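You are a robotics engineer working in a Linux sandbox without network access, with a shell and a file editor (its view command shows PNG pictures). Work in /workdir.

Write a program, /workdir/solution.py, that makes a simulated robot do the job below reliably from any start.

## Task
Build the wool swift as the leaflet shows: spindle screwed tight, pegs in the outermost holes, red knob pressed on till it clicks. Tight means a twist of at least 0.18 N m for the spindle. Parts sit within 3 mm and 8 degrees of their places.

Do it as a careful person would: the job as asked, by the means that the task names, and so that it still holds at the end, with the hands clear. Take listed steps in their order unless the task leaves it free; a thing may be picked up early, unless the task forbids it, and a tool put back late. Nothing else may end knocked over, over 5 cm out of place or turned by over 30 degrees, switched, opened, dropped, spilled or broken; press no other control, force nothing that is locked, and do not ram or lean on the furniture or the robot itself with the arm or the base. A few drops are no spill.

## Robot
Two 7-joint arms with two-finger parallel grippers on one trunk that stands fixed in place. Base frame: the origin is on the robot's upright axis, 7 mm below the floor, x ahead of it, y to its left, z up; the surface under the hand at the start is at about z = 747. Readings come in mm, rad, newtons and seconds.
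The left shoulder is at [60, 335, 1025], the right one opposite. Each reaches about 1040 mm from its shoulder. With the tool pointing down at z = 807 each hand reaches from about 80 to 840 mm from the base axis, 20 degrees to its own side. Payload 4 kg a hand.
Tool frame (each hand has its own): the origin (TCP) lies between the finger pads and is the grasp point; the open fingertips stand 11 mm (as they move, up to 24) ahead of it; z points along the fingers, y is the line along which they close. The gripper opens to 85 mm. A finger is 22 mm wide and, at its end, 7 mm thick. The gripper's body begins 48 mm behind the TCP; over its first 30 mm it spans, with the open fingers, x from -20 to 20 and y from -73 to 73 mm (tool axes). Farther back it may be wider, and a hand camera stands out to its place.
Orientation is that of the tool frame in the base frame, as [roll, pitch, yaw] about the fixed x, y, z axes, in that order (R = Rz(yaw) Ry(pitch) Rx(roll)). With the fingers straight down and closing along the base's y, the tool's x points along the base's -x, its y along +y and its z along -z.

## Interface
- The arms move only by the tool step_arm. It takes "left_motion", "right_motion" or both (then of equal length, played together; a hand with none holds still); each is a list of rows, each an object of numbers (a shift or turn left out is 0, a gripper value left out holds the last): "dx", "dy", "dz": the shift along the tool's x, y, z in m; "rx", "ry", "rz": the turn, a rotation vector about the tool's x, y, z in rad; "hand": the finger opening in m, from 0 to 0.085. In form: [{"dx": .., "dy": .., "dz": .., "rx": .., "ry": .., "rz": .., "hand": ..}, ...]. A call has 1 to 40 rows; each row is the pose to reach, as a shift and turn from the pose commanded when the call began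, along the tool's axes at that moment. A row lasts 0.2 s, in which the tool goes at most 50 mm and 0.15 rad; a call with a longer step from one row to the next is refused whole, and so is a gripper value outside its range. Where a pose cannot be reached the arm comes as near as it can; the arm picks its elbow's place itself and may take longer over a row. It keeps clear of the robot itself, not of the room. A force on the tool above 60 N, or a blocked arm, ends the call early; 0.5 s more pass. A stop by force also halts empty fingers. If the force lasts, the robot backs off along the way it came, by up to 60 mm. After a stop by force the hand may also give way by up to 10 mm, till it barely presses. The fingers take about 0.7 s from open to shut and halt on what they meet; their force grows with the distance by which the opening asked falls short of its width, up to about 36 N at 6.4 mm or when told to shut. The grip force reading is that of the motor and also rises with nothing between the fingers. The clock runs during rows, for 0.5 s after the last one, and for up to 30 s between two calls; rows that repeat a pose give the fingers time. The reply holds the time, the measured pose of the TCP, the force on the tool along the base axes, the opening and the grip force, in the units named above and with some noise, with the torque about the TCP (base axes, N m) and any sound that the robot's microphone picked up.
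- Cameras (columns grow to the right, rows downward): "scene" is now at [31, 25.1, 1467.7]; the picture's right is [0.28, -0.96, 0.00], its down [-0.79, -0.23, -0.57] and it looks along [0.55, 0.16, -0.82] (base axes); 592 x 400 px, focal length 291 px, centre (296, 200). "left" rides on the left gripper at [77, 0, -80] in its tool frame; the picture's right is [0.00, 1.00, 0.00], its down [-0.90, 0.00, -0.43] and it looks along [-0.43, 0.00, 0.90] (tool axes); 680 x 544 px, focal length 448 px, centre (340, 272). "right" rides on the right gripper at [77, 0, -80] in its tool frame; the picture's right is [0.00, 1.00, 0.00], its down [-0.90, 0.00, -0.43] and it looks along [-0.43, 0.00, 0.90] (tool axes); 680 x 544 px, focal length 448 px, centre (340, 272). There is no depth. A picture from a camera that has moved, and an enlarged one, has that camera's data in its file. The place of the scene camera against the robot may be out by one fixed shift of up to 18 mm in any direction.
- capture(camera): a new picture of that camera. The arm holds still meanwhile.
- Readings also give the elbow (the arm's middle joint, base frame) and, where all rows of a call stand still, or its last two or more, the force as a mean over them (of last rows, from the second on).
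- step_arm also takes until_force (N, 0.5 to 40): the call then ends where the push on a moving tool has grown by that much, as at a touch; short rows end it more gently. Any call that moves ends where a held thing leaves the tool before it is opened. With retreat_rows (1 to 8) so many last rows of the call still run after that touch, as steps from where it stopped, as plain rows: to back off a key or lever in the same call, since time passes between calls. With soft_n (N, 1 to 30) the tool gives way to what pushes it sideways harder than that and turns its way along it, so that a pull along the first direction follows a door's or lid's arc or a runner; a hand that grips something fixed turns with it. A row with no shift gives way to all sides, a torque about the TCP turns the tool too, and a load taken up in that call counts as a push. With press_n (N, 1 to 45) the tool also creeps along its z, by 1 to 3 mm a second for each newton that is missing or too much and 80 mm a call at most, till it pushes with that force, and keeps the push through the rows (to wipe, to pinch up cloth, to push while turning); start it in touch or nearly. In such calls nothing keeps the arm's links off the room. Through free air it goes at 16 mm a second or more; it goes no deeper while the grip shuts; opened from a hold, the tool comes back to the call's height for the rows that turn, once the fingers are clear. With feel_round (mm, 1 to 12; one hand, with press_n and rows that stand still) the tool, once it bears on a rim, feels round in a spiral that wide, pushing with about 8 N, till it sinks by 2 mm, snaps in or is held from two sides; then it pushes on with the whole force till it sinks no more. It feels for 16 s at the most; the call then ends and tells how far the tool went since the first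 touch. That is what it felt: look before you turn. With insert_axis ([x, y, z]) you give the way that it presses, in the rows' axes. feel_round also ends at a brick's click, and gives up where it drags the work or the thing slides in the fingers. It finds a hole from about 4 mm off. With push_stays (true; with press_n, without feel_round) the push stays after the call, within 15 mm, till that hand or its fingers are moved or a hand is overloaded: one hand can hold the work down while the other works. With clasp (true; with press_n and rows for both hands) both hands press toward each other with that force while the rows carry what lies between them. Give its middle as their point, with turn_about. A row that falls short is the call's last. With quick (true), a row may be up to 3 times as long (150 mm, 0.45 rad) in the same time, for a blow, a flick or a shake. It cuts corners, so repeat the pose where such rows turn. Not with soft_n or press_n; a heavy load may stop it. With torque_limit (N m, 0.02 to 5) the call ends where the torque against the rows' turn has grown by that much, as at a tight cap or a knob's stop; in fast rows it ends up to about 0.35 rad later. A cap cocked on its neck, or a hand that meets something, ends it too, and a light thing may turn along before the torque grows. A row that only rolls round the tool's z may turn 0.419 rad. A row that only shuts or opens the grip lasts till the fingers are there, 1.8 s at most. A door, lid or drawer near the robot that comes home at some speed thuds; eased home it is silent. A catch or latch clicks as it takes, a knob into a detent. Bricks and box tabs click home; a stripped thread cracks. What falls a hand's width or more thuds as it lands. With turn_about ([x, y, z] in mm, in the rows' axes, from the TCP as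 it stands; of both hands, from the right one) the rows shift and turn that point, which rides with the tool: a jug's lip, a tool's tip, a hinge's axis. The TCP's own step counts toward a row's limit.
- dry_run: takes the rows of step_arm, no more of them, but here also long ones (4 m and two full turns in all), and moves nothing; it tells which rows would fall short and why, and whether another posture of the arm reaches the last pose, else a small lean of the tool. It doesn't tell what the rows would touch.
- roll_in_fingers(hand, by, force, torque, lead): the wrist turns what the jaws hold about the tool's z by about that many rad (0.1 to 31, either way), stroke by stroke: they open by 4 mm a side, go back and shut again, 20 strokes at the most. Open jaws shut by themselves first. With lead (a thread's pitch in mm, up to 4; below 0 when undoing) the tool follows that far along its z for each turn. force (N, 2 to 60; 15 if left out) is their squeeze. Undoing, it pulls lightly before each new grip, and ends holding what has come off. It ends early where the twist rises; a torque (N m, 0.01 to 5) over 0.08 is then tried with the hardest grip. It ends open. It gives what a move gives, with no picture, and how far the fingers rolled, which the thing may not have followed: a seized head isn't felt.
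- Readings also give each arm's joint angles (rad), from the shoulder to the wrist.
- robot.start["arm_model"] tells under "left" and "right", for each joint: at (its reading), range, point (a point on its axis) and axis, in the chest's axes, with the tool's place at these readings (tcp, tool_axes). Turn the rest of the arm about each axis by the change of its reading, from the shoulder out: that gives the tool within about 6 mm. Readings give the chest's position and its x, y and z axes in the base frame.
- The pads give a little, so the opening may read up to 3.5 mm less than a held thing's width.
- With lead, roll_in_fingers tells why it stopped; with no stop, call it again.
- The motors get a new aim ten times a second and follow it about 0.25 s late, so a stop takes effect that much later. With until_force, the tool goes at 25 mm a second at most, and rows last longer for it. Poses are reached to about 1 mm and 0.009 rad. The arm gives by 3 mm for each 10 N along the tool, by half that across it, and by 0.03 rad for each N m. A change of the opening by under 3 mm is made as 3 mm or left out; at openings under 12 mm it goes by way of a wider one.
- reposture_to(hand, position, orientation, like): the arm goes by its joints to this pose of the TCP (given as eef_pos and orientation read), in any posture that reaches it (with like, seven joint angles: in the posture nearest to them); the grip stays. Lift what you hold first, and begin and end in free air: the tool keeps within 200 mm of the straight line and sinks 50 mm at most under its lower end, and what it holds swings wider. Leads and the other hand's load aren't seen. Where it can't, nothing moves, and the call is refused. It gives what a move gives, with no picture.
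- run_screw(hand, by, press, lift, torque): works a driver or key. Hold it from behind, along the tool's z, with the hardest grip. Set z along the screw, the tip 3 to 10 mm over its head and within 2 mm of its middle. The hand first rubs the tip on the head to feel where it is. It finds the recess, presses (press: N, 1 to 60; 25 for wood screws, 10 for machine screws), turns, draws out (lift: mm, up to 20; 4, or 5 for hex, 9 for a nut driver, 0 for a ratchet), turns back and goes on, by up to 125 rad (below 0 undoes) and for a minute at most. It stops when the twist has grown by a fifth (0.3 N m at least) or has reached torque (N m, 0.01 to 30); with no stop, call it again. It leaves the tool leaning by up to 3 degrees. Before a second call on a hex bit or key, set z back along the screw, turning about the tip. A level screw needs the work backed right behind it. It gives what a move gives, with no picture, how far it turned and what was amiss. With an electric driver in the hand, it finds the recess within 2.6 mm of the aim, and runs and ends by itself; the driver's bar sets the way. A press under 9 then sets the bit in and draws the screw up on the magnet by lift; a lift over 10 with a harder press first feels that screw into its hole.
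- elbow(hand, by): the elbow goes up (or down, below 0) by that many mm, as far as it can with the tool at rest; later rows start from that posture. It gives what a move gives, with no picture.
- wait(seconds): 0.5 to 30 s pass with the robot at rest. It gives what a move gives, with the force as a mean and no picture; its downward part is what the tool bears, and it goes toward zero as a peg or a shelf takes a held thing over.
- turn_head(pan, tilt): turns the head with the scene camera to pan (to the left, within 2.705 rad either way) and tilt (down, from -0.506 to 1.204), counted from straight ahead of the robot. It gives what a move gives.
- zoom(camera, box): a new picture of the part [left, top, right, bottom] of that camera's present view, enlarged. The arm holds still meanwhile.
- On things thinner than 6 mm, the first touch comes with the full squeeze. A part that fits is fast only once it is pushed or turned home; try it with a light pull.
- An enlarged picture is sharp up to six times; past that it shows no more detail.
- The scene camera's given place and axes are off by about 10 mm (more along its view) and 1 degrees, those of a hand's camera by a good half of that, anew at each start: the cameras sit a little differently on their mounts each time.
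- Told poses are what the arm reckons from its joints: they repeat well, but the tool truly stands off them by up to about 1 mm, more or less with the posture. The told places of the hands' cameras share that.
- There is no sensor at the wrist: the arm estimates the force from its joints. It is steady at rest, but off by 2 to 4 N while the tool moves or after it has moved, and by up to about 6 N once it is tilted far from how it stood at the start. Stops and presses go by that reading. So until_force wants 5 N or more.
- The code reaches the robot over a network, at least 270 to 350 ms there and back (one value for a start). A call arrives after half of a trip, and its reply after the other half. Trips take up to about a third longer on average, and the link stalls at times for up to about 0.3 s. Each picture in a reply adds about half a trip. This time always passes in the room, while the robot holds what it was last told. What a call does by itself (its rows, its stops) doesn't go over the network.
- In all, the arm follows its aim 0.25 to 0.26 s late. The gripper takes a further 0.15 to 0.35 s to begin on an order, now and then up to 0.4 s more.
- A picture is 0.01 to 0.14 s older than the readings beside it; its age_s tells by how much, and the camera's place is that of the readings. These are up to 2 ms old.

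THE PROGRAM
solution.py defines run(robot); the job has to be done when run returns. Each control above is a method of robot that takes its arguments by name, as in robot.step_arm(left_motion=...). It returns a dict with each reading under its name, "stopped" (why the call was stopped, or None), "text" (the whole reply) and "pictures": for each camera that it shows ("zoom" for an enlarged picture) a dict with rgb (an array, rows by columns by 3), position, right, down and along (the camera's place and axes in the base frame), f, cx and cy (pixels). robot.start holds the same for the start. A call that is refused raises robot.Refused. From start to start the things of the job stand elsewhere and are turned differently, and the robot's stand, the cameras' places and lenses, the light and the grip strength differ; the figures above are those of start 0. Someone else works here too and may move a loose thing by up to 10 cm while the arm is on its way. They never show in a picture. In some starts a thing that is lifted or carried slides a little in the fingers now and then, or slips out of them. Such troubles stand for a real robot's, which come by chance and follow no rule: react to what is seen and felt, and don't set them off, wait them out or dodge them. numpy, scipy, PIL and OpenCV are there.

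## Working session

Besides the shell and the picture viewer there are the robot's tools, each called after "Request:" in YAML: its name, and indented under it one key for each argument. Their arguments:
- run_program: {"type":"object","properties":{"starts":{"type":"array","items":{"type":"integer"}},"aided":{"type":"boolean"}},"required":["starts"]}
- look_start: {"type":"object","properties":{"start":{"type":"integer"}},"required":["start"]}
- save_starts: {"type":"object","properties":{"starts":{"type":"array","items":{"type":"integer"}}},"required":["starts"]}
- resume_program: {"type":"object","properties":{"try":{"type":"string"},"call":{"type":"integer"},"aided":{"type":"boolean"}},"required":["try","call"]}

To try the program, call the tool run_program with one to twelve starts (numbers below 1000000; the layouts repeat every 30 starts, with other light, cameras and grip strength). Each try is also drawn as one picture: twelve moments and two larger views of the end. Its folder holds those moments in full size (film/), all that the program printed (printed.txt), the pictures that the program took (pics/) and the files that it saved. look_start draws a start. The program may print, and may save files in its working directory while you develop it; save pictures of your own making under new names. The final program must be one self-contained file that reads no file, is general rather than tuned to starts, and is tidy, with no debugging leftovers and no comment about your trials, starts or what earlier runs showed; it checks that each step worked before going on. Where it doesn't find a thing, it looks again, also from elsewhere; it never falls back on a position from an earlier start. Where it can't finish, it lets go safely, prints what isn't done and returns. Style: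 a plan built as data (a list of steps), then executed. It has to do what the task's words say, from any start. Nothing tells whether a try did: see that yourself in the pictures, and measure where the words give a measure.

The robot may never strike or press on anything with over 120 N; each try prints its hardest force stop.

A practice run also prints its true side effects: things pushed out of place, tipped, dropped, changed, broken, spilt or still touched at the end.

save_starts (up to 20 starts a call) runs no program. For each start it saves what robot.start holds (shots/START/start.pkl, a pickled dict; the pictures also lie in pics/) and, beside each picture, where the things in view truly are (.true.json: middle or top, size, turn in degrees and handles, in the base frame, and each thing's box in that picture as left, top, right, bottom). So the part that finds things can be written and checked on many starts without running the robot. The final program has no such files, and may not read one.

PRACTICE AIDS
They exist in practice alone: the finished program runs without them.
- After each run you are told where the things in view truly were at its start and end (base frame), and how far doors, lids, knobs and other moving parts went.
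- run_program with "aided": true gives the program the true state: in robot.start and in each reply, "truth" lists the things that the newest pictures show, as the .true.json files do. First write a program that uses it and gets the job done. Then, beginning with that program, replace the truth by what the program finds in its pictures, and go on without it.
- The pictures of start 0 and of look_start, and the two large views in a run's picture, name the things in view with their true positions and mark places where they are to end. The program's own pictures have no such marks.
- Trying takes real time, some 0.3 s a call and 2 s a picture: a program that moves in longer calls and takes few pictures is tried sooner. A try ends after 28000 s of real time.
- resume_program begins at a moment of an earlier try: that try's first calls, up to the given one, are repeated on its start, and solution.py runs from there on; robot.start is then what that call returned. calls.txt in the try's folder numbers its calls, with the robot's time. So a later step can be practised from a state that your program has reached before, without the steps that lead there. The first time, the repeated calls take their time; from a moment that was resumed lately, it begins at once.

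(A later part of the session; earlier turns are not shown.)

```bash
cd /workdir && cat src/a_geometry.py src/b_parts.py
```

```text
"""Builds the wool swift in the leaflet's order. Lengths are in mm, angles in degrees."""
import copy
import itertools
import re
from contextlib import contextmanager, suppress
from dataclasses import dataclass

import cv2
import numpy as np
from scipy import ndimage
from scipy.spatial import KDTree
from scipy.spatial.transform import Rotation

# ---------------------------------------------------------------- geometry

UP = np.array([0.0, 0.0, 1.0])


class Trouble(Exception):
    """Something did not go as planned; the step may be tried again."""


class NoWay(Trouble):
    """No pose or path within reach and clear of everything was found."""


class Stuck(Trouble):
    """An arm could not follow its path."""


class Pose:
    """A rigid placement: axes R and origin p."""

    def __init__(self, R=None, p=(0, 0, 0)):
        self.R = np.eye(3) if R is None else np.asarray(R, float)
        self.p = np.asarray(p, float)

    def __matmul__(self, other):
        if isinstance(other, Pose):
            return Pose(self.R @ other.R, self.R @ other.p + self.p)
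        return np.asarray(other, float) @ self.R.T + self.p

    x = property(lambda self: self.R[:, 0])
    y = property(lambda self: self.R[:, 1])
    z = property(lambda self: self.R[:, 2])
    inv = property(lambda self: Pose(self.R.T, -self.R.T @ self.p))
    heading = property(lambda self: bearing(self.x))
    tilt = property(lambda self: angle_between(self.z, UP))

    def shifted(self, by):
        return Pose(self.R, self.p + by)

    def raised(self, by):
        return self.shifted(by * UP)

    def advanced(self, by):
        return self.shifted(by * self.z)

    def spun(self, angle):
        return self @ level((0, 0, 0), angle)

    def nudged(self, change):
        """Shifted (mm) and turned (rad) by six numbers, in its own axes."""
        return self @ Pose(turn(change[3:]), change[:3])


def turn(vector):
    return cv2.Rodrigues(np.array(vector, float))[0]


def turn_vector(R):
    return Rotation.from_matrix(R).as_rotvec()


def norm(v):
    return np.linalg.norm(v, axis=-1)


def unit(v):
    return v / np.maximum(norm(v), 1e-9)[..., None]


def towards(heading):
    a = np.radians(heading)
    return np.stack([np.cos(a), np.sin(a), 0 * a], -1)


def bearing(v):
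    return np.degrees(np.arctan2(v[1], v[0]))


def wrap(angle, period=360):
    return (angle + period / 2) % period - period / 2


def angle_between(a, b):
    return np.degrees(np.arccos(np.clip(unit(a) @ unit(b), -1, 1)))


def swing(a, b):
    """The least turn that takes direction a to direction b, as a vector."""
    return unit(np.cross(a, b)) * np.radians(angle_between(a, b))


def level(p, heading=0.0):
    return Pose(turn(UP * np.radians(heading)), p)


def pointing_down(p, heading, lean=0.0):
    """A tool pose with the camera's side towards heading; a positive lean raises the camera."""
    return level(p, heading) @ Pose(np.diag([1.0, -1, -1]) @ turn([0, np.radians(lean), 0]))


def blend(a, b, step, laps=0):
    """Poses on the straight way from a to b, at most a step apart, with so many extra turns about their z."""
    tip = swing(a.z, b.z)
    rest = a.R.T @ turn(tip).T @ b.R
    roll = np.arctan2(rest[1, 0], rest[0, 0]) + 2 * np.pi * laps
    count = int(max(norm(b.p - a.p) / step, np.hypot(norm(tip), roll) / np.clip(step / 300, 0.05, 0.13))) + 1
    return [Pose(turn(tip * s) @ a.R @ turn(UP * roll * s), a.p + s * (b.p - a.p))
            for s in np.arange(1, count + 1) / count]


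def box_distance(points, boxes):
    """Signed distance of each point to the nearest of the boxes, given as (low, high) corners."""
    out = np.maximum(boxes[:, 0] - points[:, None], points[:, None] - boxes[:, 1])
    return (norm(np.maximum(out, 0)) + np.minimum(out.max(-1), 0)).min(1)


def box_corners(boxes):
    return boxes[:, list(itertools.product((0, 1), repeat=3)), (0, 1, 2)].reshape(-1, 3)


@dataclass
class Cover:
    """Boxes that hide what is behind them; with an endless depth, also what is in front of them."""
    pose: Pose
    boxes: np.ndarray
    depth: float = 0.995

    def hides(self, eye, points):
        eye = self.pose.inv @ eye
        ray = (self.pose.inv @ points - eye + 1e-9)[:, None]
        a, b = (self.boxes[:, 0] - eye) / ray, (self.boxes[:, 1] - eye) / ray
        enter, leave = np.minimum(a, b).max(-1), np.maximum(a, b).min(-1)
        return ((enter < leave) & (enter > 0) & (enter < self.depth)).any(1)


def grown(boxes, by):
    return boxes + np.array([[-by], [by]])


# ---------------------------------------------------------------- the kit

# Redness, yellowness and brightness beside the table's, then how far each of them strays.
DARK_WOOD = np.array([[0.45, 0.28, -0.65], [0.16, 0.35, 1.2]])
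LIGHT_WOOD = np.array([[0.27, 0.27, -0.28], [0.08, 0.15, 0.8]])
BLOCK_WOOD = np.array([[0.41, 0.38, -0.55], [0.14, 0.25, 1.2]])
PEG_WOOD = np.array([[0.38, 0.12, -1.25], [0.22, 0.20, 0.4]])
WHITE = np.array([[0.04, 0.00, 0.15], [0.06, 0.10, 0.3]])
RED = np.array([[1.10, -0.06, -0.80], [0.33, 0.25, 1.0]])
BLACK = np.array([[0.02, -0.05, -1.40], [0.20, 0.30, 0.4]])
BARE_TABLE = np.array([[-0.01, 0.00, -0.10], [0.04, 0.09, 0.8]])
HOLE_STRAY = np.array([0.15, 0.25, 0.3])
TINT_AXES = np.array([[1, -1, 0], [0, 1, -1], [1 / 3, 1 / 3, 1 / 3]]).T

OUTER_HOLE = 210.0
ANY_HEADING = range(0, 360, 15)
QUARTERS = np.arange(0, 360, 90)


@dataclass(eq=False)
class Shape:
    """A part's form, with its origin under its middle and z up as it is fitted."""
    pieces: list                # convex pieces, each as its corners
    tint: np.ndarray
    rims: list = ()             # the rims of its holes
    faint: list = ()            # more pieces, too faint to look for
    is_round: bool = False
    notch_up: bool = None
    rests: tuple = (0,)         # the rolls about its x in which it may lie on the table, the usual one first
    pinch: tuple = None         # the height and width where a round one is gripped, and how far the fingertips pass

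    def __post_init__(self):
        pieces = [*self.pieces, *self.faint]
        self.corners = np.vstack(pieces)
        self.boxes = np.array([(piece.min(0), piece.max(0)) for piece in pieces])
        self.size = np.ptp(self.corners, axis=0)
        self.middle = UP * self.size[2] / 2
        if self.is_round:
            self.skin = np.vstack([np.vstack(spaced(*np.split(piece[::2], 2))) for piece in pieces])
        else:
            self.skin = np.array([p for box in self.boxes for p in itertools.product(*map(spaced, *box))])

    def width(self, grip):
        """How wide it is between the fingers of a tool that stands so in its frame."""
        return self.pinch[1] if self.is_round else abs(grip.y) @ self.size

    def resting(self, roll):
        """The pose in which it lies, rolled so far about its x, with its middle over the origin."""
        pose = Pose(turn([np.radians(roll), 0, 0])) @ Pose(p=-self.middle)
        return pose.raised(-(pose @ self.corners)[:, 2].min())


def spaced(a, b):
    return np.linspace(a, b, int(np.max(abs(b - a)) / 10) + 2)


def ring(z, radius, x=0.0):
    return radius * towards(np.arange(32) * 360 / 32) + (x, 0, z)


def turned(*profile):
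    """The pieces of a lathe-turned form, given by (height, radius) pairs."""
    return [np.vstack([ring(*a), ring(*b)]) for a, b in itertools.pairwise(profile) if b[0] > a[0]]


def slab(x0, x1, width, z0, z1):
    return box_corners(np.array([[(x0, -width / 2, z0), (x1, width / 2, z1)]], float))


def bar(length, height, tint, notch_up, bore, peg_holes=()):
    cuts = np.linspace(15.5, length / 2, 4)
    pieces = [slab(side * a, side * b, 30, 0, height) for a, b in itertools.pairwise(cuts) for side in (1, -1)]
    low, high = (0, height / 2) if notch_up else (height / 2, height)
    rims = [ring(high, bore / 2)] + [ring(height, 4.9, side * x) for x in peg_holes for side in (1, -1)]
    return Shape(pieces + [slab(-15.5, 15.5, 30, low, high)], tint, rims, notch_up=notch_up, rests=(0, 90, 180))


BASE = bar(270, 18, DARK_WOOD, True, 12.0)
FOOT = bar(270, 18, DARK_WOOD, False, 6.8)
LOWER_ARM = bar(460, 16, LIGHT_WOOD, True, 8.5, (130, 170, OUTER_HOLE))
UPPER_ARM = bar(460, 16, LIGHT_WOOD, False, 8.5, (130, 170, OUTER_HOLE))
SPINDLE = Shape(turned((0, 2.8), (13, 2.8), (13, 14.8), (23, 14.8), (26, 13), (31, 18.7), (53, 18.7)), DARK_WOOD,
                faint=turned((53, 4), (89, 4)), is_round=True, rests=(90,), pinch=(43, 38, 10))
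WASHER = Shape(turned((0, 21.2), (9, 21.2)), WHITE, [ring(9, 4.25)], is_round=True, pinch=(4.5, 42, 3.5))
KNOB = Shape(turned((0, 11.2), (17, 11.2), (22, 7.3)), RED, [ring(0, 4.2)],
             is_round=True, rests=(0, 90, 180), pinch=(11, 22, 7))
PEG = Shape(turned((0, 3), (2, 4.5), (14, 4.5), (14, 9), (26, 9), (34, 7), (88, 7), (96, 9), (106, 9), (112, 5.5)),
            PEG_WOOD, is_round=True, rests=(90,), pinch=(60, 14, 16))
BLOCK = Shape([slab(-60, 60, 200, 0, 20)], BLOCK_WOOD)

PEGS = [f"peg {k + 1}" for k in range(4)]
KIT = {"lower arm": LOWER_ARM, "upper arm": UPPER_ARM, "base": BASE, "foot": FOOT, "block": BLOCK,
       "washer": WASHER, "knob": KNOB, **dict.fromkeys(PEGS, PEG), "spindle": SPINDLE}
PLACES_ON_BLOCK = {"washer": (31, 5, 20), "knob": (31, 72, 20),
                   **{name: (-34, y, 6) for name, y in zip(PEGS, (-75, -25, 25, 75))}}


@dataclass(eq=False)
class Part:
    """A part and where it is: on its carrier (a hand or another part), or else in the room."""
    name: str
    shape: Shape
    place: Pose = None
    carrier: object = None

    pose = property(lambda self: self.carrier.pose @ self.place if self.carrier else self.place)
    middle = property(lambda self: self.pose @ self.shape.middle)
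    skin = property(lambda self: self.pose @ self.shape.skin)
    held_width = property(lambda self: self.shape.width(self.place.inv))

    def put(self, pose, carrier=None):
        self.place, self.carrier = carrier.pose.inv @ pose if carrier else pose, carrier
```

```bash
cd /workdir && cat src/c_vision.py src/d_hand.py
```

```text
# ---------------------------------------------------------------- seeing

FOUND = 0.7         # the share of an outline that has to lie on a picture's edges
STILL_THERE = 0.45  # the same, for a thing that is seen where it should be
EDGE_BIAS = 0.3     # pixels by which outlines look shrunk


class View:
    """A picture and its camera."""

    def __init__(self, picture):
        axes = np.column_stack([picture[k] for k in ("right", "down", "along")])
        self.eye = Pose(Rotation.from_matrix(axes).as_matrix(), picture["position"])
        self.f, self.centre = picture["f"], np.array([picture["cx"], picture["cy"]]) - 0.5
        self.image = cv2.GaussianBlur(np.asarray(picture["rgb"], np.float32) ** 1.5, (0, 0), 0.7) + 1
        self.size = np.array(self.image.shape[1::-1])
        self.table_tint, self.covers = 0.0, []

    def project(self, points):
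        local = self.eye.inv @ points
        return self.f * local[..., :2] / np.maximum(local[..., 2:], 1e-3) + self.centre

    def faces(self, points):
        return ((points - self.eye.p) @ self.eye.z).min() > 15

    def shows(self, points, covers=()):
        """Which points are in the picture and not hidden."""
        pixels = self.project(points)
        seen = ((pixels > 3) & (pixels < self.size - 4)).all(-1)
        for cover in [*self.covers, *covers]:
            seen[seen] = ~cover.hides(self.eye.p, points[seen])
        return seen

    def share_shown(self, points, centre, covers):
        """The share of the points that is seen, where those near the centre count most."""
        return np.average(self.shows(points, covers), weights=(norm(points - centre) + 10) ** -2)

    def light(self, pixels):
        return cv2.remap(self.image, np.clip(pixels, -1, 9999).astype(np.float32), None, cv2.INTER_LINEAR,
                         borderMode=cv2.BORDER_REPLICATE)

    def tints(self, pixels):
        """Redness, yellowness and brightness beside the table's, at a table of pixels."""
        return tints_of(self.light(pixels)) - self.table_tint

    def greenest_tint(self):
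        """The tint of the table, which is the least red of the bright things."""
        tints = tints_of(cv2.blur(self.image, (7, 7))[::7, ::7].reshape(-1, 3))
        tints = tints[tints[:, 2] > np.percentile(tints[:, 2], 90) - 0.5]
        return np.median(tints[tints[:, 0] < np.percentile(tints[:, 0], 10) + 0.025], 0)


def tints_of(light):
    return np.log(light ** (2 / 3) + 10) @ TINT_AXES


def unlikeness(tints, model):
    return norm((tints - model[0]) / model[1])


def likeness(tints, model):
    return 1 / (1 + (unlikeness(tints, model) / 2.1) ** 8)


def along_loop(loop, pixels, spacing):
    """Evenly spaced points of a closed loop, with its outward normals in the picture."""
    sides = np.roll(pixels, -1, 0) - pixels
    run = np.r_[0, np.cumsum(norm(sides))]
    at = np.arange(spacing / 2, run[-1], spacing)
    k = np.searchsorted(run, at) - 1
    share = (at - run[k]) / (run[k + 1] - run[k])
    normals = unit(sides[k, ::-1] * (1, -1))
    normals *= np.sign(np.sum(normals * (pixels[k] - pixels.mean(0))))
    return loop[k] + share[:, None] * (np.roll(loop, -1, 0)[k] - loop[k]), normals


def outline(shape, pose, view, covers):
    """Points on the visible silhouette and hole rims, normals away from the material, and which are rims."""
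    mask = np.zeros(view.size[::-1], np.uint8)
    found = [(np.zeros((0, 3)), np.zeros((0, 2)))]
    for corners in filter(view.faces, (pose @ piece for piece in shape.pieces)):
        pixels = view.project(corners)
        hull = cv2.convexHull(pixels.astype(np.float32), returnPoints=False)[:, 0]
        cv2.fillConvexPoly(mask, np.round(pixels[hull] * 16).astype(np.int32), 1, shift=4)
        found.append(along_loop(corners[hull], pixels[hull], np.clip(norm(np.ptp(pixels, axis=0)) / 25, 2, 9)))
    edges = sum(len(points) for points, _ in found)
    found += [along_loop(rim, view.project(rim), 2.0) for rim in filter(view.faces, (pose @ r for r in shape.rims))]
    points, normals = map(np.vstack, zip(*found))
    is_rim = np.arange(len(points)) >= edges
    normals[is_rim] *= -1
    x, y = np.clip(np.round(view.project(points) + 2 * normals), 0, view.size - 1).astype(int).T
    keep = mask[y, x] == 0
    keep[is_rim] = view.shows(points[is_rim], [Cover(pose, shape.boxes)])
    keep[keep] = view.shows(points[keep], [*covers, Cover(pose, shape.boxes[len(shape.pieces):], np.inf)])
    return points[keep], normals[keep], is_rim[keep]


def find_edges(view, points, normals, is_rim, tint, reach):
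    """How far along each normal the material really ends (pixels), and how clearly (0 to 1)."""
    pixels, normals = view.project(points)[:, None], normals[:, None]
    stray = np.where(is_rim[:, None], HOLE_STRAY, tint[1])[:, None]
    steps = np.arange(-reach - 3, reach + 4)
    tints = view.tints(pixels + steps[:, None] * normals)
    inner, outer = tints[:, :-6], tints[:, 6:]
    drop = (inner - outer) / HOLE_STRAY
    leaving = np.where(is_rim[:, None], norm(drop) + drop[..., 2], unlikeness(outer, tint) - unlikeness(inner, tint))
    change = norm((tints[:, 4:-2] - tints[:, 2:-4]) / stray)
    clarity = likeness(inner, tint) * np.clip(leaving / 0.7, 0, 1) * change ** 2 / (change ** 2 + 0.25)
    best = np.argmax(clarity * (1 - 0.25 * (steps[3:-3] / reach) ** 2), 1)

    near = (best - reach)[:, None] + np.linspace(-3, 3, 25)
    colours = view.light(pixels + near[..., None] * normals)
    colours = colours / colours.mean(1, keepdims=True) @ TINT_AXES / stray
    colours -= colours[:, -1:]
    material = np.sum(colours * colours[:, :1], -1) / (norm(colours[:, :1]) ** 2 + 1e-6)
    halfway = near[:, 0] + 0.25 * (np.clip(3 * material - 1, 0, 1).sum(1) - 0.5)
    return halfway + EDGE_BIAS, clarity[np.arange(len(best)), best]


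def compare(shape, pose, view, covers, frame, reach):
    """How far the picture's edges lie off the outline, how clear they are, and how the outline would move
    (pixels) if the shape were nudged in the frame's axes or looked a little fatter."""
    points, normals, is_rim = outline(shape, pose, view, covers)
    if len(points) < 10:
        return None
    local = view.eye.inv @ points
    depth = local[:, 2:]
    pull = view.f / depth * np.c_[normals, -np.sum(normals * local[:, :2] / depth, 1)] @ view.eye.R.T @ frame.R
    fatter = np.hypot(1 if shape.is_round else 0.2, 0.2 * view.f / depth)
    slopes = np.c_[pull, np.cross(frame.inv @ points, pull), fatter]
    return *find_edges(view, points, normals, is_rim, shape.tint, reach), slopes


@dataclass
class Match:
    """Where a thing was seen, and which share of its outline agrees with that."""
    pose: Pose = None
    support: float = 0.0


def fit(shape, guess, views, slack, covers=(), frame=None, reach=12):
    """Moves a shape from the guess till its outline lies on the edges in the pictures.

    slack tells how far it may be off along and about the axes of the frame, which is given in the shape's own.
    """
    frame = frame or guess.inv @ level(guess @ shape.middle, guess.heading)
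    spread = np.r_[slack[:3], np.radians(slack[3:]), 1]
    state = np.zeros(7)
    for reach in [max(3, round(reach * 0.7 ** k)) for k in (0, 0, 1, 2, 3, 4, 6, 8)] + [2]:
        pose = guess @ frame.nudged((state * spread)[:6]) @ frame.inv
        found = [compare(shape, pose, view, covers, pose @ frame, reach) for view in views]
        if None in found or min(clarity.mean() for _, clarity, _ in found) < 0.1:
            return Match(guess)
        offsets, clarity, slopes = map(np.concatenate, zip(*found))
        offsets -= state[6] * slopes[:, 6]
        step, scaled = np.zeros(7), slopes * spread
        # Neighbouring points err alike, so many tell little more than a dozen.
        weights = clarity / max(reach, 3) / (1 + clarity.sum() / len(views) / 12)
        for scale in np.maximum(1.0, reach / np.array([1, 1.5, 2, 3])):
            weighed = scaled.T * weights / (1 + ((offsets - scaled @ step) / scale) ** 2) ** 2
            step = np.linalg.solve(weighed @ scaled + np.eye(7), weighed @ offsets - state)
        state += step
    agrees = (abs(offsets) < np.maximum(1.6, 0.5 * norm(slopes[:, :3]))) & (clarity > 0.25)
    shares = [part.mean() for part in np.split(agrees, np.cumsum([len(each[0]) for each in found[:-1]], dtype=int))]
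    # A bar's long edges agree wherever it is slid along them, so the looser of x and y needs support of its own.
    ways = unit(slopes[:, :2])[:, spread[:2] >= max(1, *spread[:2])] ** 2
    return Match(pose, min([*shares, *(0.15 + agrees @ ways / (ways.sum(0) + 3))]))


def best_match(matches, enough=0.85):
    """The best of the matches; it looks no further once one is good enough."""
    best = Match()
    for match in matches:
        best = max(match, best, key=lambda m: m.support)
        if best.support >= enough:
            break
    return best


def nearby(slack):
    """Shifts to start a fit from, the smallest first."""
    shifts = itertools.product(*[(0, -1.5 * s, 1.5 * s) if s >= 3 else (0,) for s in slack[:3]])
    return sorted(np.array(list(shifts)), key=norm)


def tool_in_picture(view, tool):
    """Where the picture shows the tool, by the black rubber faces of its open fingers."""
    rim = [(11, -26, 0), *((6.7, 7.2, 0) + 4.3 * towards(np.linspace(0, 90, 6)))]
    pad = np.array([(side * x, y, z) for x, z, _ in rim for side in (1, -1) for y in (42.75, 44.35)])
    pads, roots = Shape([pad, pad * (1, -1, 1)], BLACK), np.array([[(-15, -50, -30), (15, 50, -22)]])

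    def fit_pads(match):
        for reach in (30, 10):
            match = fit(pads, match.pose, [view], (5, 5, 5, 1, 1, 1), [Cover(match.pose, roots)], Pose(), reach)
        return match

    return best_match(fit_pads(Match(tool @ Pose(p=shift))) for shift in nearby((4, 4, 4)))


def camera_error(views, bars, shift):
    """What puts a camera right, so that its views show the bars where they are; the shift does so roughly."""
    whole = Shape([bar.pose @ piece for bar in bars for piece in bar.shape.pieces], DARK_WOOD)
    views = sorted(views, key=lambda view: -view.shows(whole.corners).sum())[:2]
    pose = Pose(p=-shift)
    for reach in (20, 10):
        pose = fit(whole, pose, views, (20, 20, 20, 2, 2, 2), frame=views[0].eye, reach=reach).pose
    return pose.inv


def shows_notch(view, shape, pose):
    """Whether the upper face of a bar is broken by the dark lines of a notch."""
    x, y = np.meshgrid(np.arange(-40, 40, 0.5), (-9, -7, 7, 9))
    light = view.tints(view.project(pose @ np.dstack([x, y, 0 * x + shape.size[2] * (pose.tilt < 90)])))[..., 2]
    dips = ndimage.uniform_filter1d(ndimage.grey_closing(light, (1, 90)) - light, 4)
    return np.sort(dips[:, 30:130].max(1))[1] > 0.11


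def recognise(shape, guess, views, slack, covers):
    """A fit in which the notch counts too, since a bar's outline is much the same either way up."""
    match = fit(shape, guess, views, slack, covers)
    if shape.notch_up is not None and abs(match.pose.z[2]) > 0.7:
        is_up = shape.notch_up == (match.pose.tilt < 90)
        if all(shows_notch(view, shape, match.pose) != is_up for view in views):
            match.support *= 0.4
    return match


def top_view(view, low, high, height, cell):
    """The tints on a level plane, on a grid from low to high (x, y), where they are seen, and the grid."""
    x, y = np.mgrid[low[0]:high[0]:cell, low[1]:high[1]:cell]
    grid = np.dstack([x, y, np.full(x.shape, height)])
    return view.tints(view.project(grid)), view.shows(grid), grid


class Table:
    """The table top as some views show it, and the other things that stand on it, as points to keep off."""
    LOW, HIGH, CELL = np.array([100, -950]), np.array([1300, 1000]), 5.0

    def __init__(self, views, height, covers=()):
        self.height = height
        bare = other = False
        for view in views:
            tints, seen, grid = top_view(view, self.LOW, self.HIGH, height, self.CELL)
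            bare = bare | seen & (unlikeness(cv2.blur(tints, (3, 3)), BARE_TABLE) < 1)
            other = other | view.shows(grid, covers)
        labels, count = ndimage.label(ndimage.binary_opening(bare, iterations=2))
        if not count:
            raise Trouble("the table is not in sight")
        cells = np.argwhere(labels.T == 1 + np.argmax(np.bincount(labels.ravel())[1:])).astype(np.int32)
        top = cv2.fillConvexPoly(np.zeros(bare.shape, np.uint8), cv2.convexHull(cells), 1)
        self.inset = ndimage.distance_transform_edt(top) * self.CELL
        self.bounds = grid[top > 0].min(0), grid[top > 0].max(0)
        other = ndimage.binary_opening(other & ~bare & (self.inset > 20), np.ones((9, 9)))
        # Such a thing may rise as steeply as the leaflet does from its front edge, right up to its sides.
        rise = ndimage.maximum_filter(20 + 2.2 * self.CELL * np.cumsum(other, 0), (3, 25))
        rise, heights = rise * ndimage.maximum_filter(other, (3, 7)), np.arange(10, 300, 20)
        solid = rise[::3, ::3, None] > heights
        self.clutter = (grid[::3, ::3, None] + heights[:, None] * UP)[solid & ~ndimage.binary_erosion(solid)]

    def settled(self, shape, pose):
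        """The pose, made to lie right on the table if it nearly does."""
        flat = level(pose.p, pose.heading) if pose.tilt < 8 else pose
        gap = (flat @ shape.corners)[:, 2].min() - self.height
        return flat.raised(-gap) if gap < 3 else pose

    def bears(self, points, margin=0.0):
        """Which points lie over the table, so far from its edges."""
        cells = np.clip((points[..., :2] - self.LOW) / self.CELL + 0.5, 0, np.array(self.inset.shape) - 1).astype(int)
        return self.inset[cells[..., 0], cells[..., 1]] > margin


def likely_places(shape, rest, view, table, bounds, covers):
    """Level frames on the table in which something of this footprint and colour may be resting."""
    cell = 2.0 if shape.is_round else 3.0
    tints, seen, grid = top_view(view, *bounds, table.height + (rest @ shape.middle)[2], cell)
    like = np.where(seen, likeness(tints, shape.tint), 0.3).astype(np.float32)
    half = int(norm(shape.size) / 2 / cell) + 8
    best, headings = np.zeros(like.shape), np.zeros(like.shape)
    for heading in range(0, 180, 12 if shape.is_round else 2):
        stamp = np.zeros((2 * half + 1,) * 2, np.uint8)
        for piece in shape.pieces:
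            flat = (level((0, 0, 0), heading) @ rest @ piece)[:, 1::-1] / cell + half
            cv2.fillConvexPoly(stamp, cv2.convexHull(np.round(flat * 16).astype(np.int32)), 1, shift=4)
        away = cv2.distanceTransform(1 - stamp, cv2.DIST_L2, 3) * cell
        around = (away > 4) & (away < 14)
        for half_turns in (0, 1) if shape.is_round else (0,):
            score = cv2.filter2D(like, -1, np.rot90(stamp / stamp.sum() - around / around.sum(), 2 * half_turns))
            headings[score > best] = heading + 180 * half_turns
            best = np.maximum(best, score)
    peaks = (best == ndimage.maximum_filter(best, 15)) & (best > 0.2)
    peaks[peaks] = table.bears(grid[peaks]) & view.shows(grid[peaks], covers)
    order = np.argsort(-best[peaks])[:5]
    return [level((x, y, table.height), h) for (x, y, _), h in zip(grid[peaks][order], headings[peaks][order])]


def search(part, view, table, bounds, covers):
    """Matches of a loose part that lies somewhere on the table in this picture, the best first."""
    shape, matches = part.shape, []
    for roll in shape.rests if part.place else shape.rests[:1]:
        rest = shape.resting(roll)
        slack = (8, 8, 1, 6 if roll == 90 else 0, 0, 15) if shape.is_round else (8, 8, 15, 0, 3, 4)
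        slides = [Pose(p=(x, 0, 0)) for x in ((0,) if shape.is_round else (0, 20, -20, 40, -40))]
        for place in likely_places(shape, rest, view, table, bounds, covers):
            for guess in [place.spun(end) @ rest for end in ((0, 180) if roll == 90 else (0,))]:
                matches.append(best_match(recognise(shape, guess @ slide, [view], slack, covers) for slide in slides))
    return sorted(matches, key=lambda match: -match.support)


def triangulate(shape, sightings, views, covers):
    """The best match in two views of a part that was sighted in the first, and may lie or lean on something."""
    def matches(rise, pitch):
        for pose in sightings:
            middle = pose @ shape.middle
            ray, across = views[0].eye.p - middle, pose.x if shape.is_round else pose.y
            guess = Pose(turn(np.radians(pitch) * across), middle + rise / ray[2] * ray) @ pose.shifted(-middle)
            yield recognise(shape, guess, views, (8, 8, 8, 8 if shape.is_round else 3, 8, 10), covers)

    steep = 25 if shape.is_round else 8
    return best_match(best_match(matches(rise, pitch), enough=1)
                      for pitch in (0, steep, -steep) for rise in (0, 10, -10, 20, 30, 45))


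# ---------------------------------------------------------------- a hand

ROUGH_TABLE_HEIGHT = 747.0
UPPER_LINK, FORE_LINK, WRIST_LINK = 421.0, 314.0, 309.5
PALM_AND_CAMERA = np.array([[(-40, -42, -150), (40, 42, -68)], [(40, -16, -125), (100, 16, -74)],
                            [(-48, -48, -155), (78, 48, -116)], [(-50, -55, -360), (50, 55, -150)]], float)


def fingertip(gap):
    """How far the fingertips stand ahead of the tool's origin at this opening."""
    return np.sqrt(57 ** 2 - (gap / 2 - 5.9) ** 2) - 32.7


def finger_boxes(gap):
    y, tip = gap / 2, fingertip(gap)
    one = np.array([[(-11, y, tip - 38), (11, y + 8, tip)],
                    [(-8, y, tip - 38), (8, y + 16, tip - 3)],
                    [(-20, y, tip - 58), (20, y + 31, tip - 36)],
                    [(-20, y, -90), (20, max(y + 31, 62), tip - 56)]])
    return np.vstack([one, np.sort(one * (1, -1, 1), axis=1)])


def hand_boxes(gap):
    return np.vstack([finger_boxes(gap), PALM_AND_CAMERA])


def row(move):
    return dict(zip(("dx", "dy", "dz", "rx", "ry", "rz"), map(float, np.r_[move.p / 1000, turn_vector(move.R)])))


class Hand:
    """One arm with its gripper and camera."""

    def __init__(self, robot, side, sounds):
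        self.robot, self.side, self.sign = robot, side, 1 if side == "left" else -1
        self.shoulder = np.array([60.0, 335 * self.sign, 1025])
        self.rest = pointing_down((460, 510 * self.sign, ROUGH_TABLE_HEIGHT + 270), -90 * self.sign)
        self.resting_bones = self.bones(self.rest)
        self.sounds = sounds        # all that the robot has heard
        self.load = None            # the part it carries
        self.is_shut = False
        self.partner = None         # the other hand
        self.mounts, self.table_tints = [], []
        self.call("wait", seconds=0.5)
        self.view = self.picture()
        self.mount = self.told_mount = self.pose.inv @ self.view.eye

    holds_work = property(lambda self: self.is_shut and not self.load)
    twist = property(lambda self: -self.sign * self.joints[6])
    is_wound_up = property(lambda self: self.joints[1::2].min() < -3 or abs(self.joints[:6:2]).max() > 140)

    def ask(self, control, **arguments):
        try:
            reply = getattr(self.robot, control)(**arguments)
        except self.robot.Refused as refusal:
            raise Trouble(f"{control} was refused: {refusal}")
        self.sounds += re.findall(r"\w+", str(reply.get("heard", "")))
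        return reply

    def call(self, control, **arguments):
        reply = self.ask(control, **arguments)
        angles, position, self.gap, joints, self.elbow = (
            reply[f"{self.side}_{name}"] for name in ("orientation", "eef_pos", "finger_gap", "joint angles", "elbow"))
        self.pose = Pose(Rotation.from_euler("xyz", angles).as_matrix(), position)
        self.joints = np.degrees(joints)
        return reply

    def picture(self):
        return View(self.ask("capture", camera=self.side)["pictures"][self.side])

    def look(self):
        """A new view. The first few with open fingers also tell how the camera really sits on the hand."""
        self.view = self.picture()
        self.pose = self.view.eye @ self.told_mount.inv
        if len(self.table_tints) < 5:
            self.table_tints.append(self.view.greenest_tint())
        self.view.eye, self.view.table_tint = self.pose @ self.mount, np.median(self.table_tints, 0)
        if len(self.mounts) < 7 and self.gap > 84.5:
            match = tool_in_picture(self.view, self.pose)
            if match.support > 0.75:
                error = self.told_mount.inv @ match.pose.inv @ self.view.eye
                self.mounts.append(np.r_[error.p, turn_vector(error.R)])
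                self.mount = self.told_mount.nudged(np.median(self.mounts, 0))
        return self.view_from(self.pose)

    def view_from(self, pose):
        """The last picture, with the camera and the fingers where they are at this pose of the tool."""
        view = copy.copy(self.view)
        gap = min(self.gap, self.load.held_width - 1) if self.load else self.gap
        view.eye, view.covers = pose @ self.mount, [Cover(pose, grown(finger_boxes(gap), 1.5))]
        return view

    def wrist_and_elbow(self, pose):
        """Where they are at this pose of the tool, with the elbow up."""
        wrist = pose.p - WRIST_LINK * pose.z
        stretch, along = norm(wrist - self.shoulder), unit(wrist - self.shoulder)
        share = np.clip((stretch ** 2 + UPPER_LINK ** 2 - FORE_LINK ** 2) / (2 * stretch), -UPPER_LINK, UPPER_LINK)
        upward = unit(UP - along[2] * along)
        return wrist, self.shoulder + share * along + np.sqrt(UPPER_LINK ** 2 - share ** 2) * upward

    def posture(self, pose):
        """The arm's stretch from shoulder to wrist, and the wrist's bend and twist."""
        wrist, elbow = self.wrist_and_elbow(pose)
        return norm(wrist - self.shoulder), angle_between(wrist - elbow, pose.z), bearing((wrist - elbow) @ pose.R)

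    def bones(self, pose):
        """Points along the middle of the arm, from the palm to the shoulder."""
        chain = np.array([pose @ (25, 0, -100), *self.wrist_and_elbow(pose), self.shoulder])
        return np.linspace(chain[:-1], chain[1:], 7).reshape(-1, 3)

    def crowding(self, pose, partner_pose=None):
        """How near the arm comes to the other one, which rests unless it holds the work; 1 is too near."""
        other = self.partner
        bones = other.bones(partner_pose or other.pose) if partner_pose or other.holds_work else other.resting_bones
        return 155 / norm(self.bones(pose)[:, None] - bones).min()

    def reaches(self, pose):
        stretch, bend, _ = self.posture(pose)
        return 258 < stretch < 720 and bend < 110 and self.crowding(pose) < 1.05

    def strain(self, *poses):
        """How awkward the worst of these poses is: about 0 to 3, or infinite when out of reach."""
        stretch, bend, twist = np.transpose([self.posture(pose) for pose in poses])
        shares = np.abs([(stretch - 490) / 220, bend / 105, twist / 145, list(map(self.crowding, poses))]).max(1)
        return np.sum(shares ** 4) if shares.max() < 1 else np.inf

    def clearance(self, pose, gap, points):
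        """How near the hand comes to any of the points, up to 40 mm."""
        local = pose.inv @ points
        near = local[((local > (-90, -115, -400)) & (local < (140, 115, 65))).all(1)]
        return box_distance(near, hand_boxes(gap)).min(initial=40)

    def way(self, a, b, step=40.0):
        """Poses from a to b, turning the way round that the wrist can go."""
        def end_twist(path):
            return abs(np.unwrap([self.twist / 4] + [self.posture(pose)[2] for pose in [a, *path]], period=360)[-1])

        return min((blend(a, b, step, laps) for laps in (0, 1, -1)), key=end_twist)

    def play(self, start, poses, **options):
        return self.call("step_arm", **{f"{self.side}_motion": [row(start.inv @ pose) for pose in poses]}, **options)

    def follow(self, path, **options):
        """Plays the poses, one a row, up to a touch if until_force asks for one; gives the last reply."""
        start, batch = self.pose, 39 if options or self.load else 22
        for k in range(0, len(path), batch):
            poses = path[k:k + batch]
            reply = self.play(start, poses, **options)
            if "out of reach" in reply["text"]:
                self.go_back([start, *poses])
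                raise Stuck(f"the {self.side} hand fell short")
            if reply["stopped"] and "as much as was asked" not in reply["stopped"] and "press_n" not in options:
                raise Trouble(f"the {self.side} hand was stopped: {reply['stopped']}")
            if reply["stopped"]:
                break
            start = poses[-1]
        return reply

    def go_back(self, path):
        """Returns to the start of a path along which the hand got stuck."""
        k = np.argmin([norm(pose.p - self.pose.p) + 300 * norm(turn_vector(pose.R.T @ self.pose.R)) for pose in path])
        self.play(self.pose, (blend(self.pose, path[k], 40) + path[k::-1])[:40])

    def move(self, goal, step=40.0):
        self.follow(self.way(self.pose, goal, step) + [goal])

    def raise_elbow(self):
        if norm(self.elbow - self.wrist_and_elbow(self.pose)[1]) > 35:
            self.call("elbow", hand=self.side, by=200)

    def settle(self, goal, within=0.3):
        """Moves to the goal and corrects what is left over."""
        for _ in range(4):
            miss = goal.p - self.pose.p
            if norm(miss[:2]) < within and abs(miss[2]) < 1.5 and norm(turn_vector(goal.R.T @ self.pose.R)) < 0.012:
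                return
            self.move(goal, 15)

    def lower(self, height, force, step, tries=4):
        """Goes straight down to that height or to a touch that proves real; gives how far short it ends."""
        for _ in range(tries):
            before = self.pose.p[2]
            reply = self.follow(self.way(self.pose, self.pose.raised(height - before), step), until_force=force)
            if not reply["stopped"] or self.pose.p[2] > before - 2 or self.pose.p[2] < height + 1:
                break
        return self.pose.p[2] - height

    def press(self, force, seconds, **options):
        """Pushes straight down with that force."""
        down = list(map(float, -self.pose.R[2]))
        self.follow([self.pose] * round(5 * seconds), press_n=force, insert_axis=down, **options)

    @contextmanager
    def standing_firm(self):
        """A hand that holds the work gives way when the other one is stopped by a touch; this brings it back."""
        pose = self.pose
        yield
        if self.holds_work:
            self.call("wait", seconds=0.5)
            self.settle(pose, 1)

    def grip(self, gap):
        if self.is_shut or abs(gap - self.gap) > 3:
            self.call("step_arm", **{f"{self.side}_motion": [{"hand": gap / 1000}]})
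        self.is_shut = gap == 0

    def grasp(self, width):
        self.grip(0)
        if not -4 < self.gap - width < 5:
            raise Trouble(f"the {self.side} fingers did not close on the part")
```

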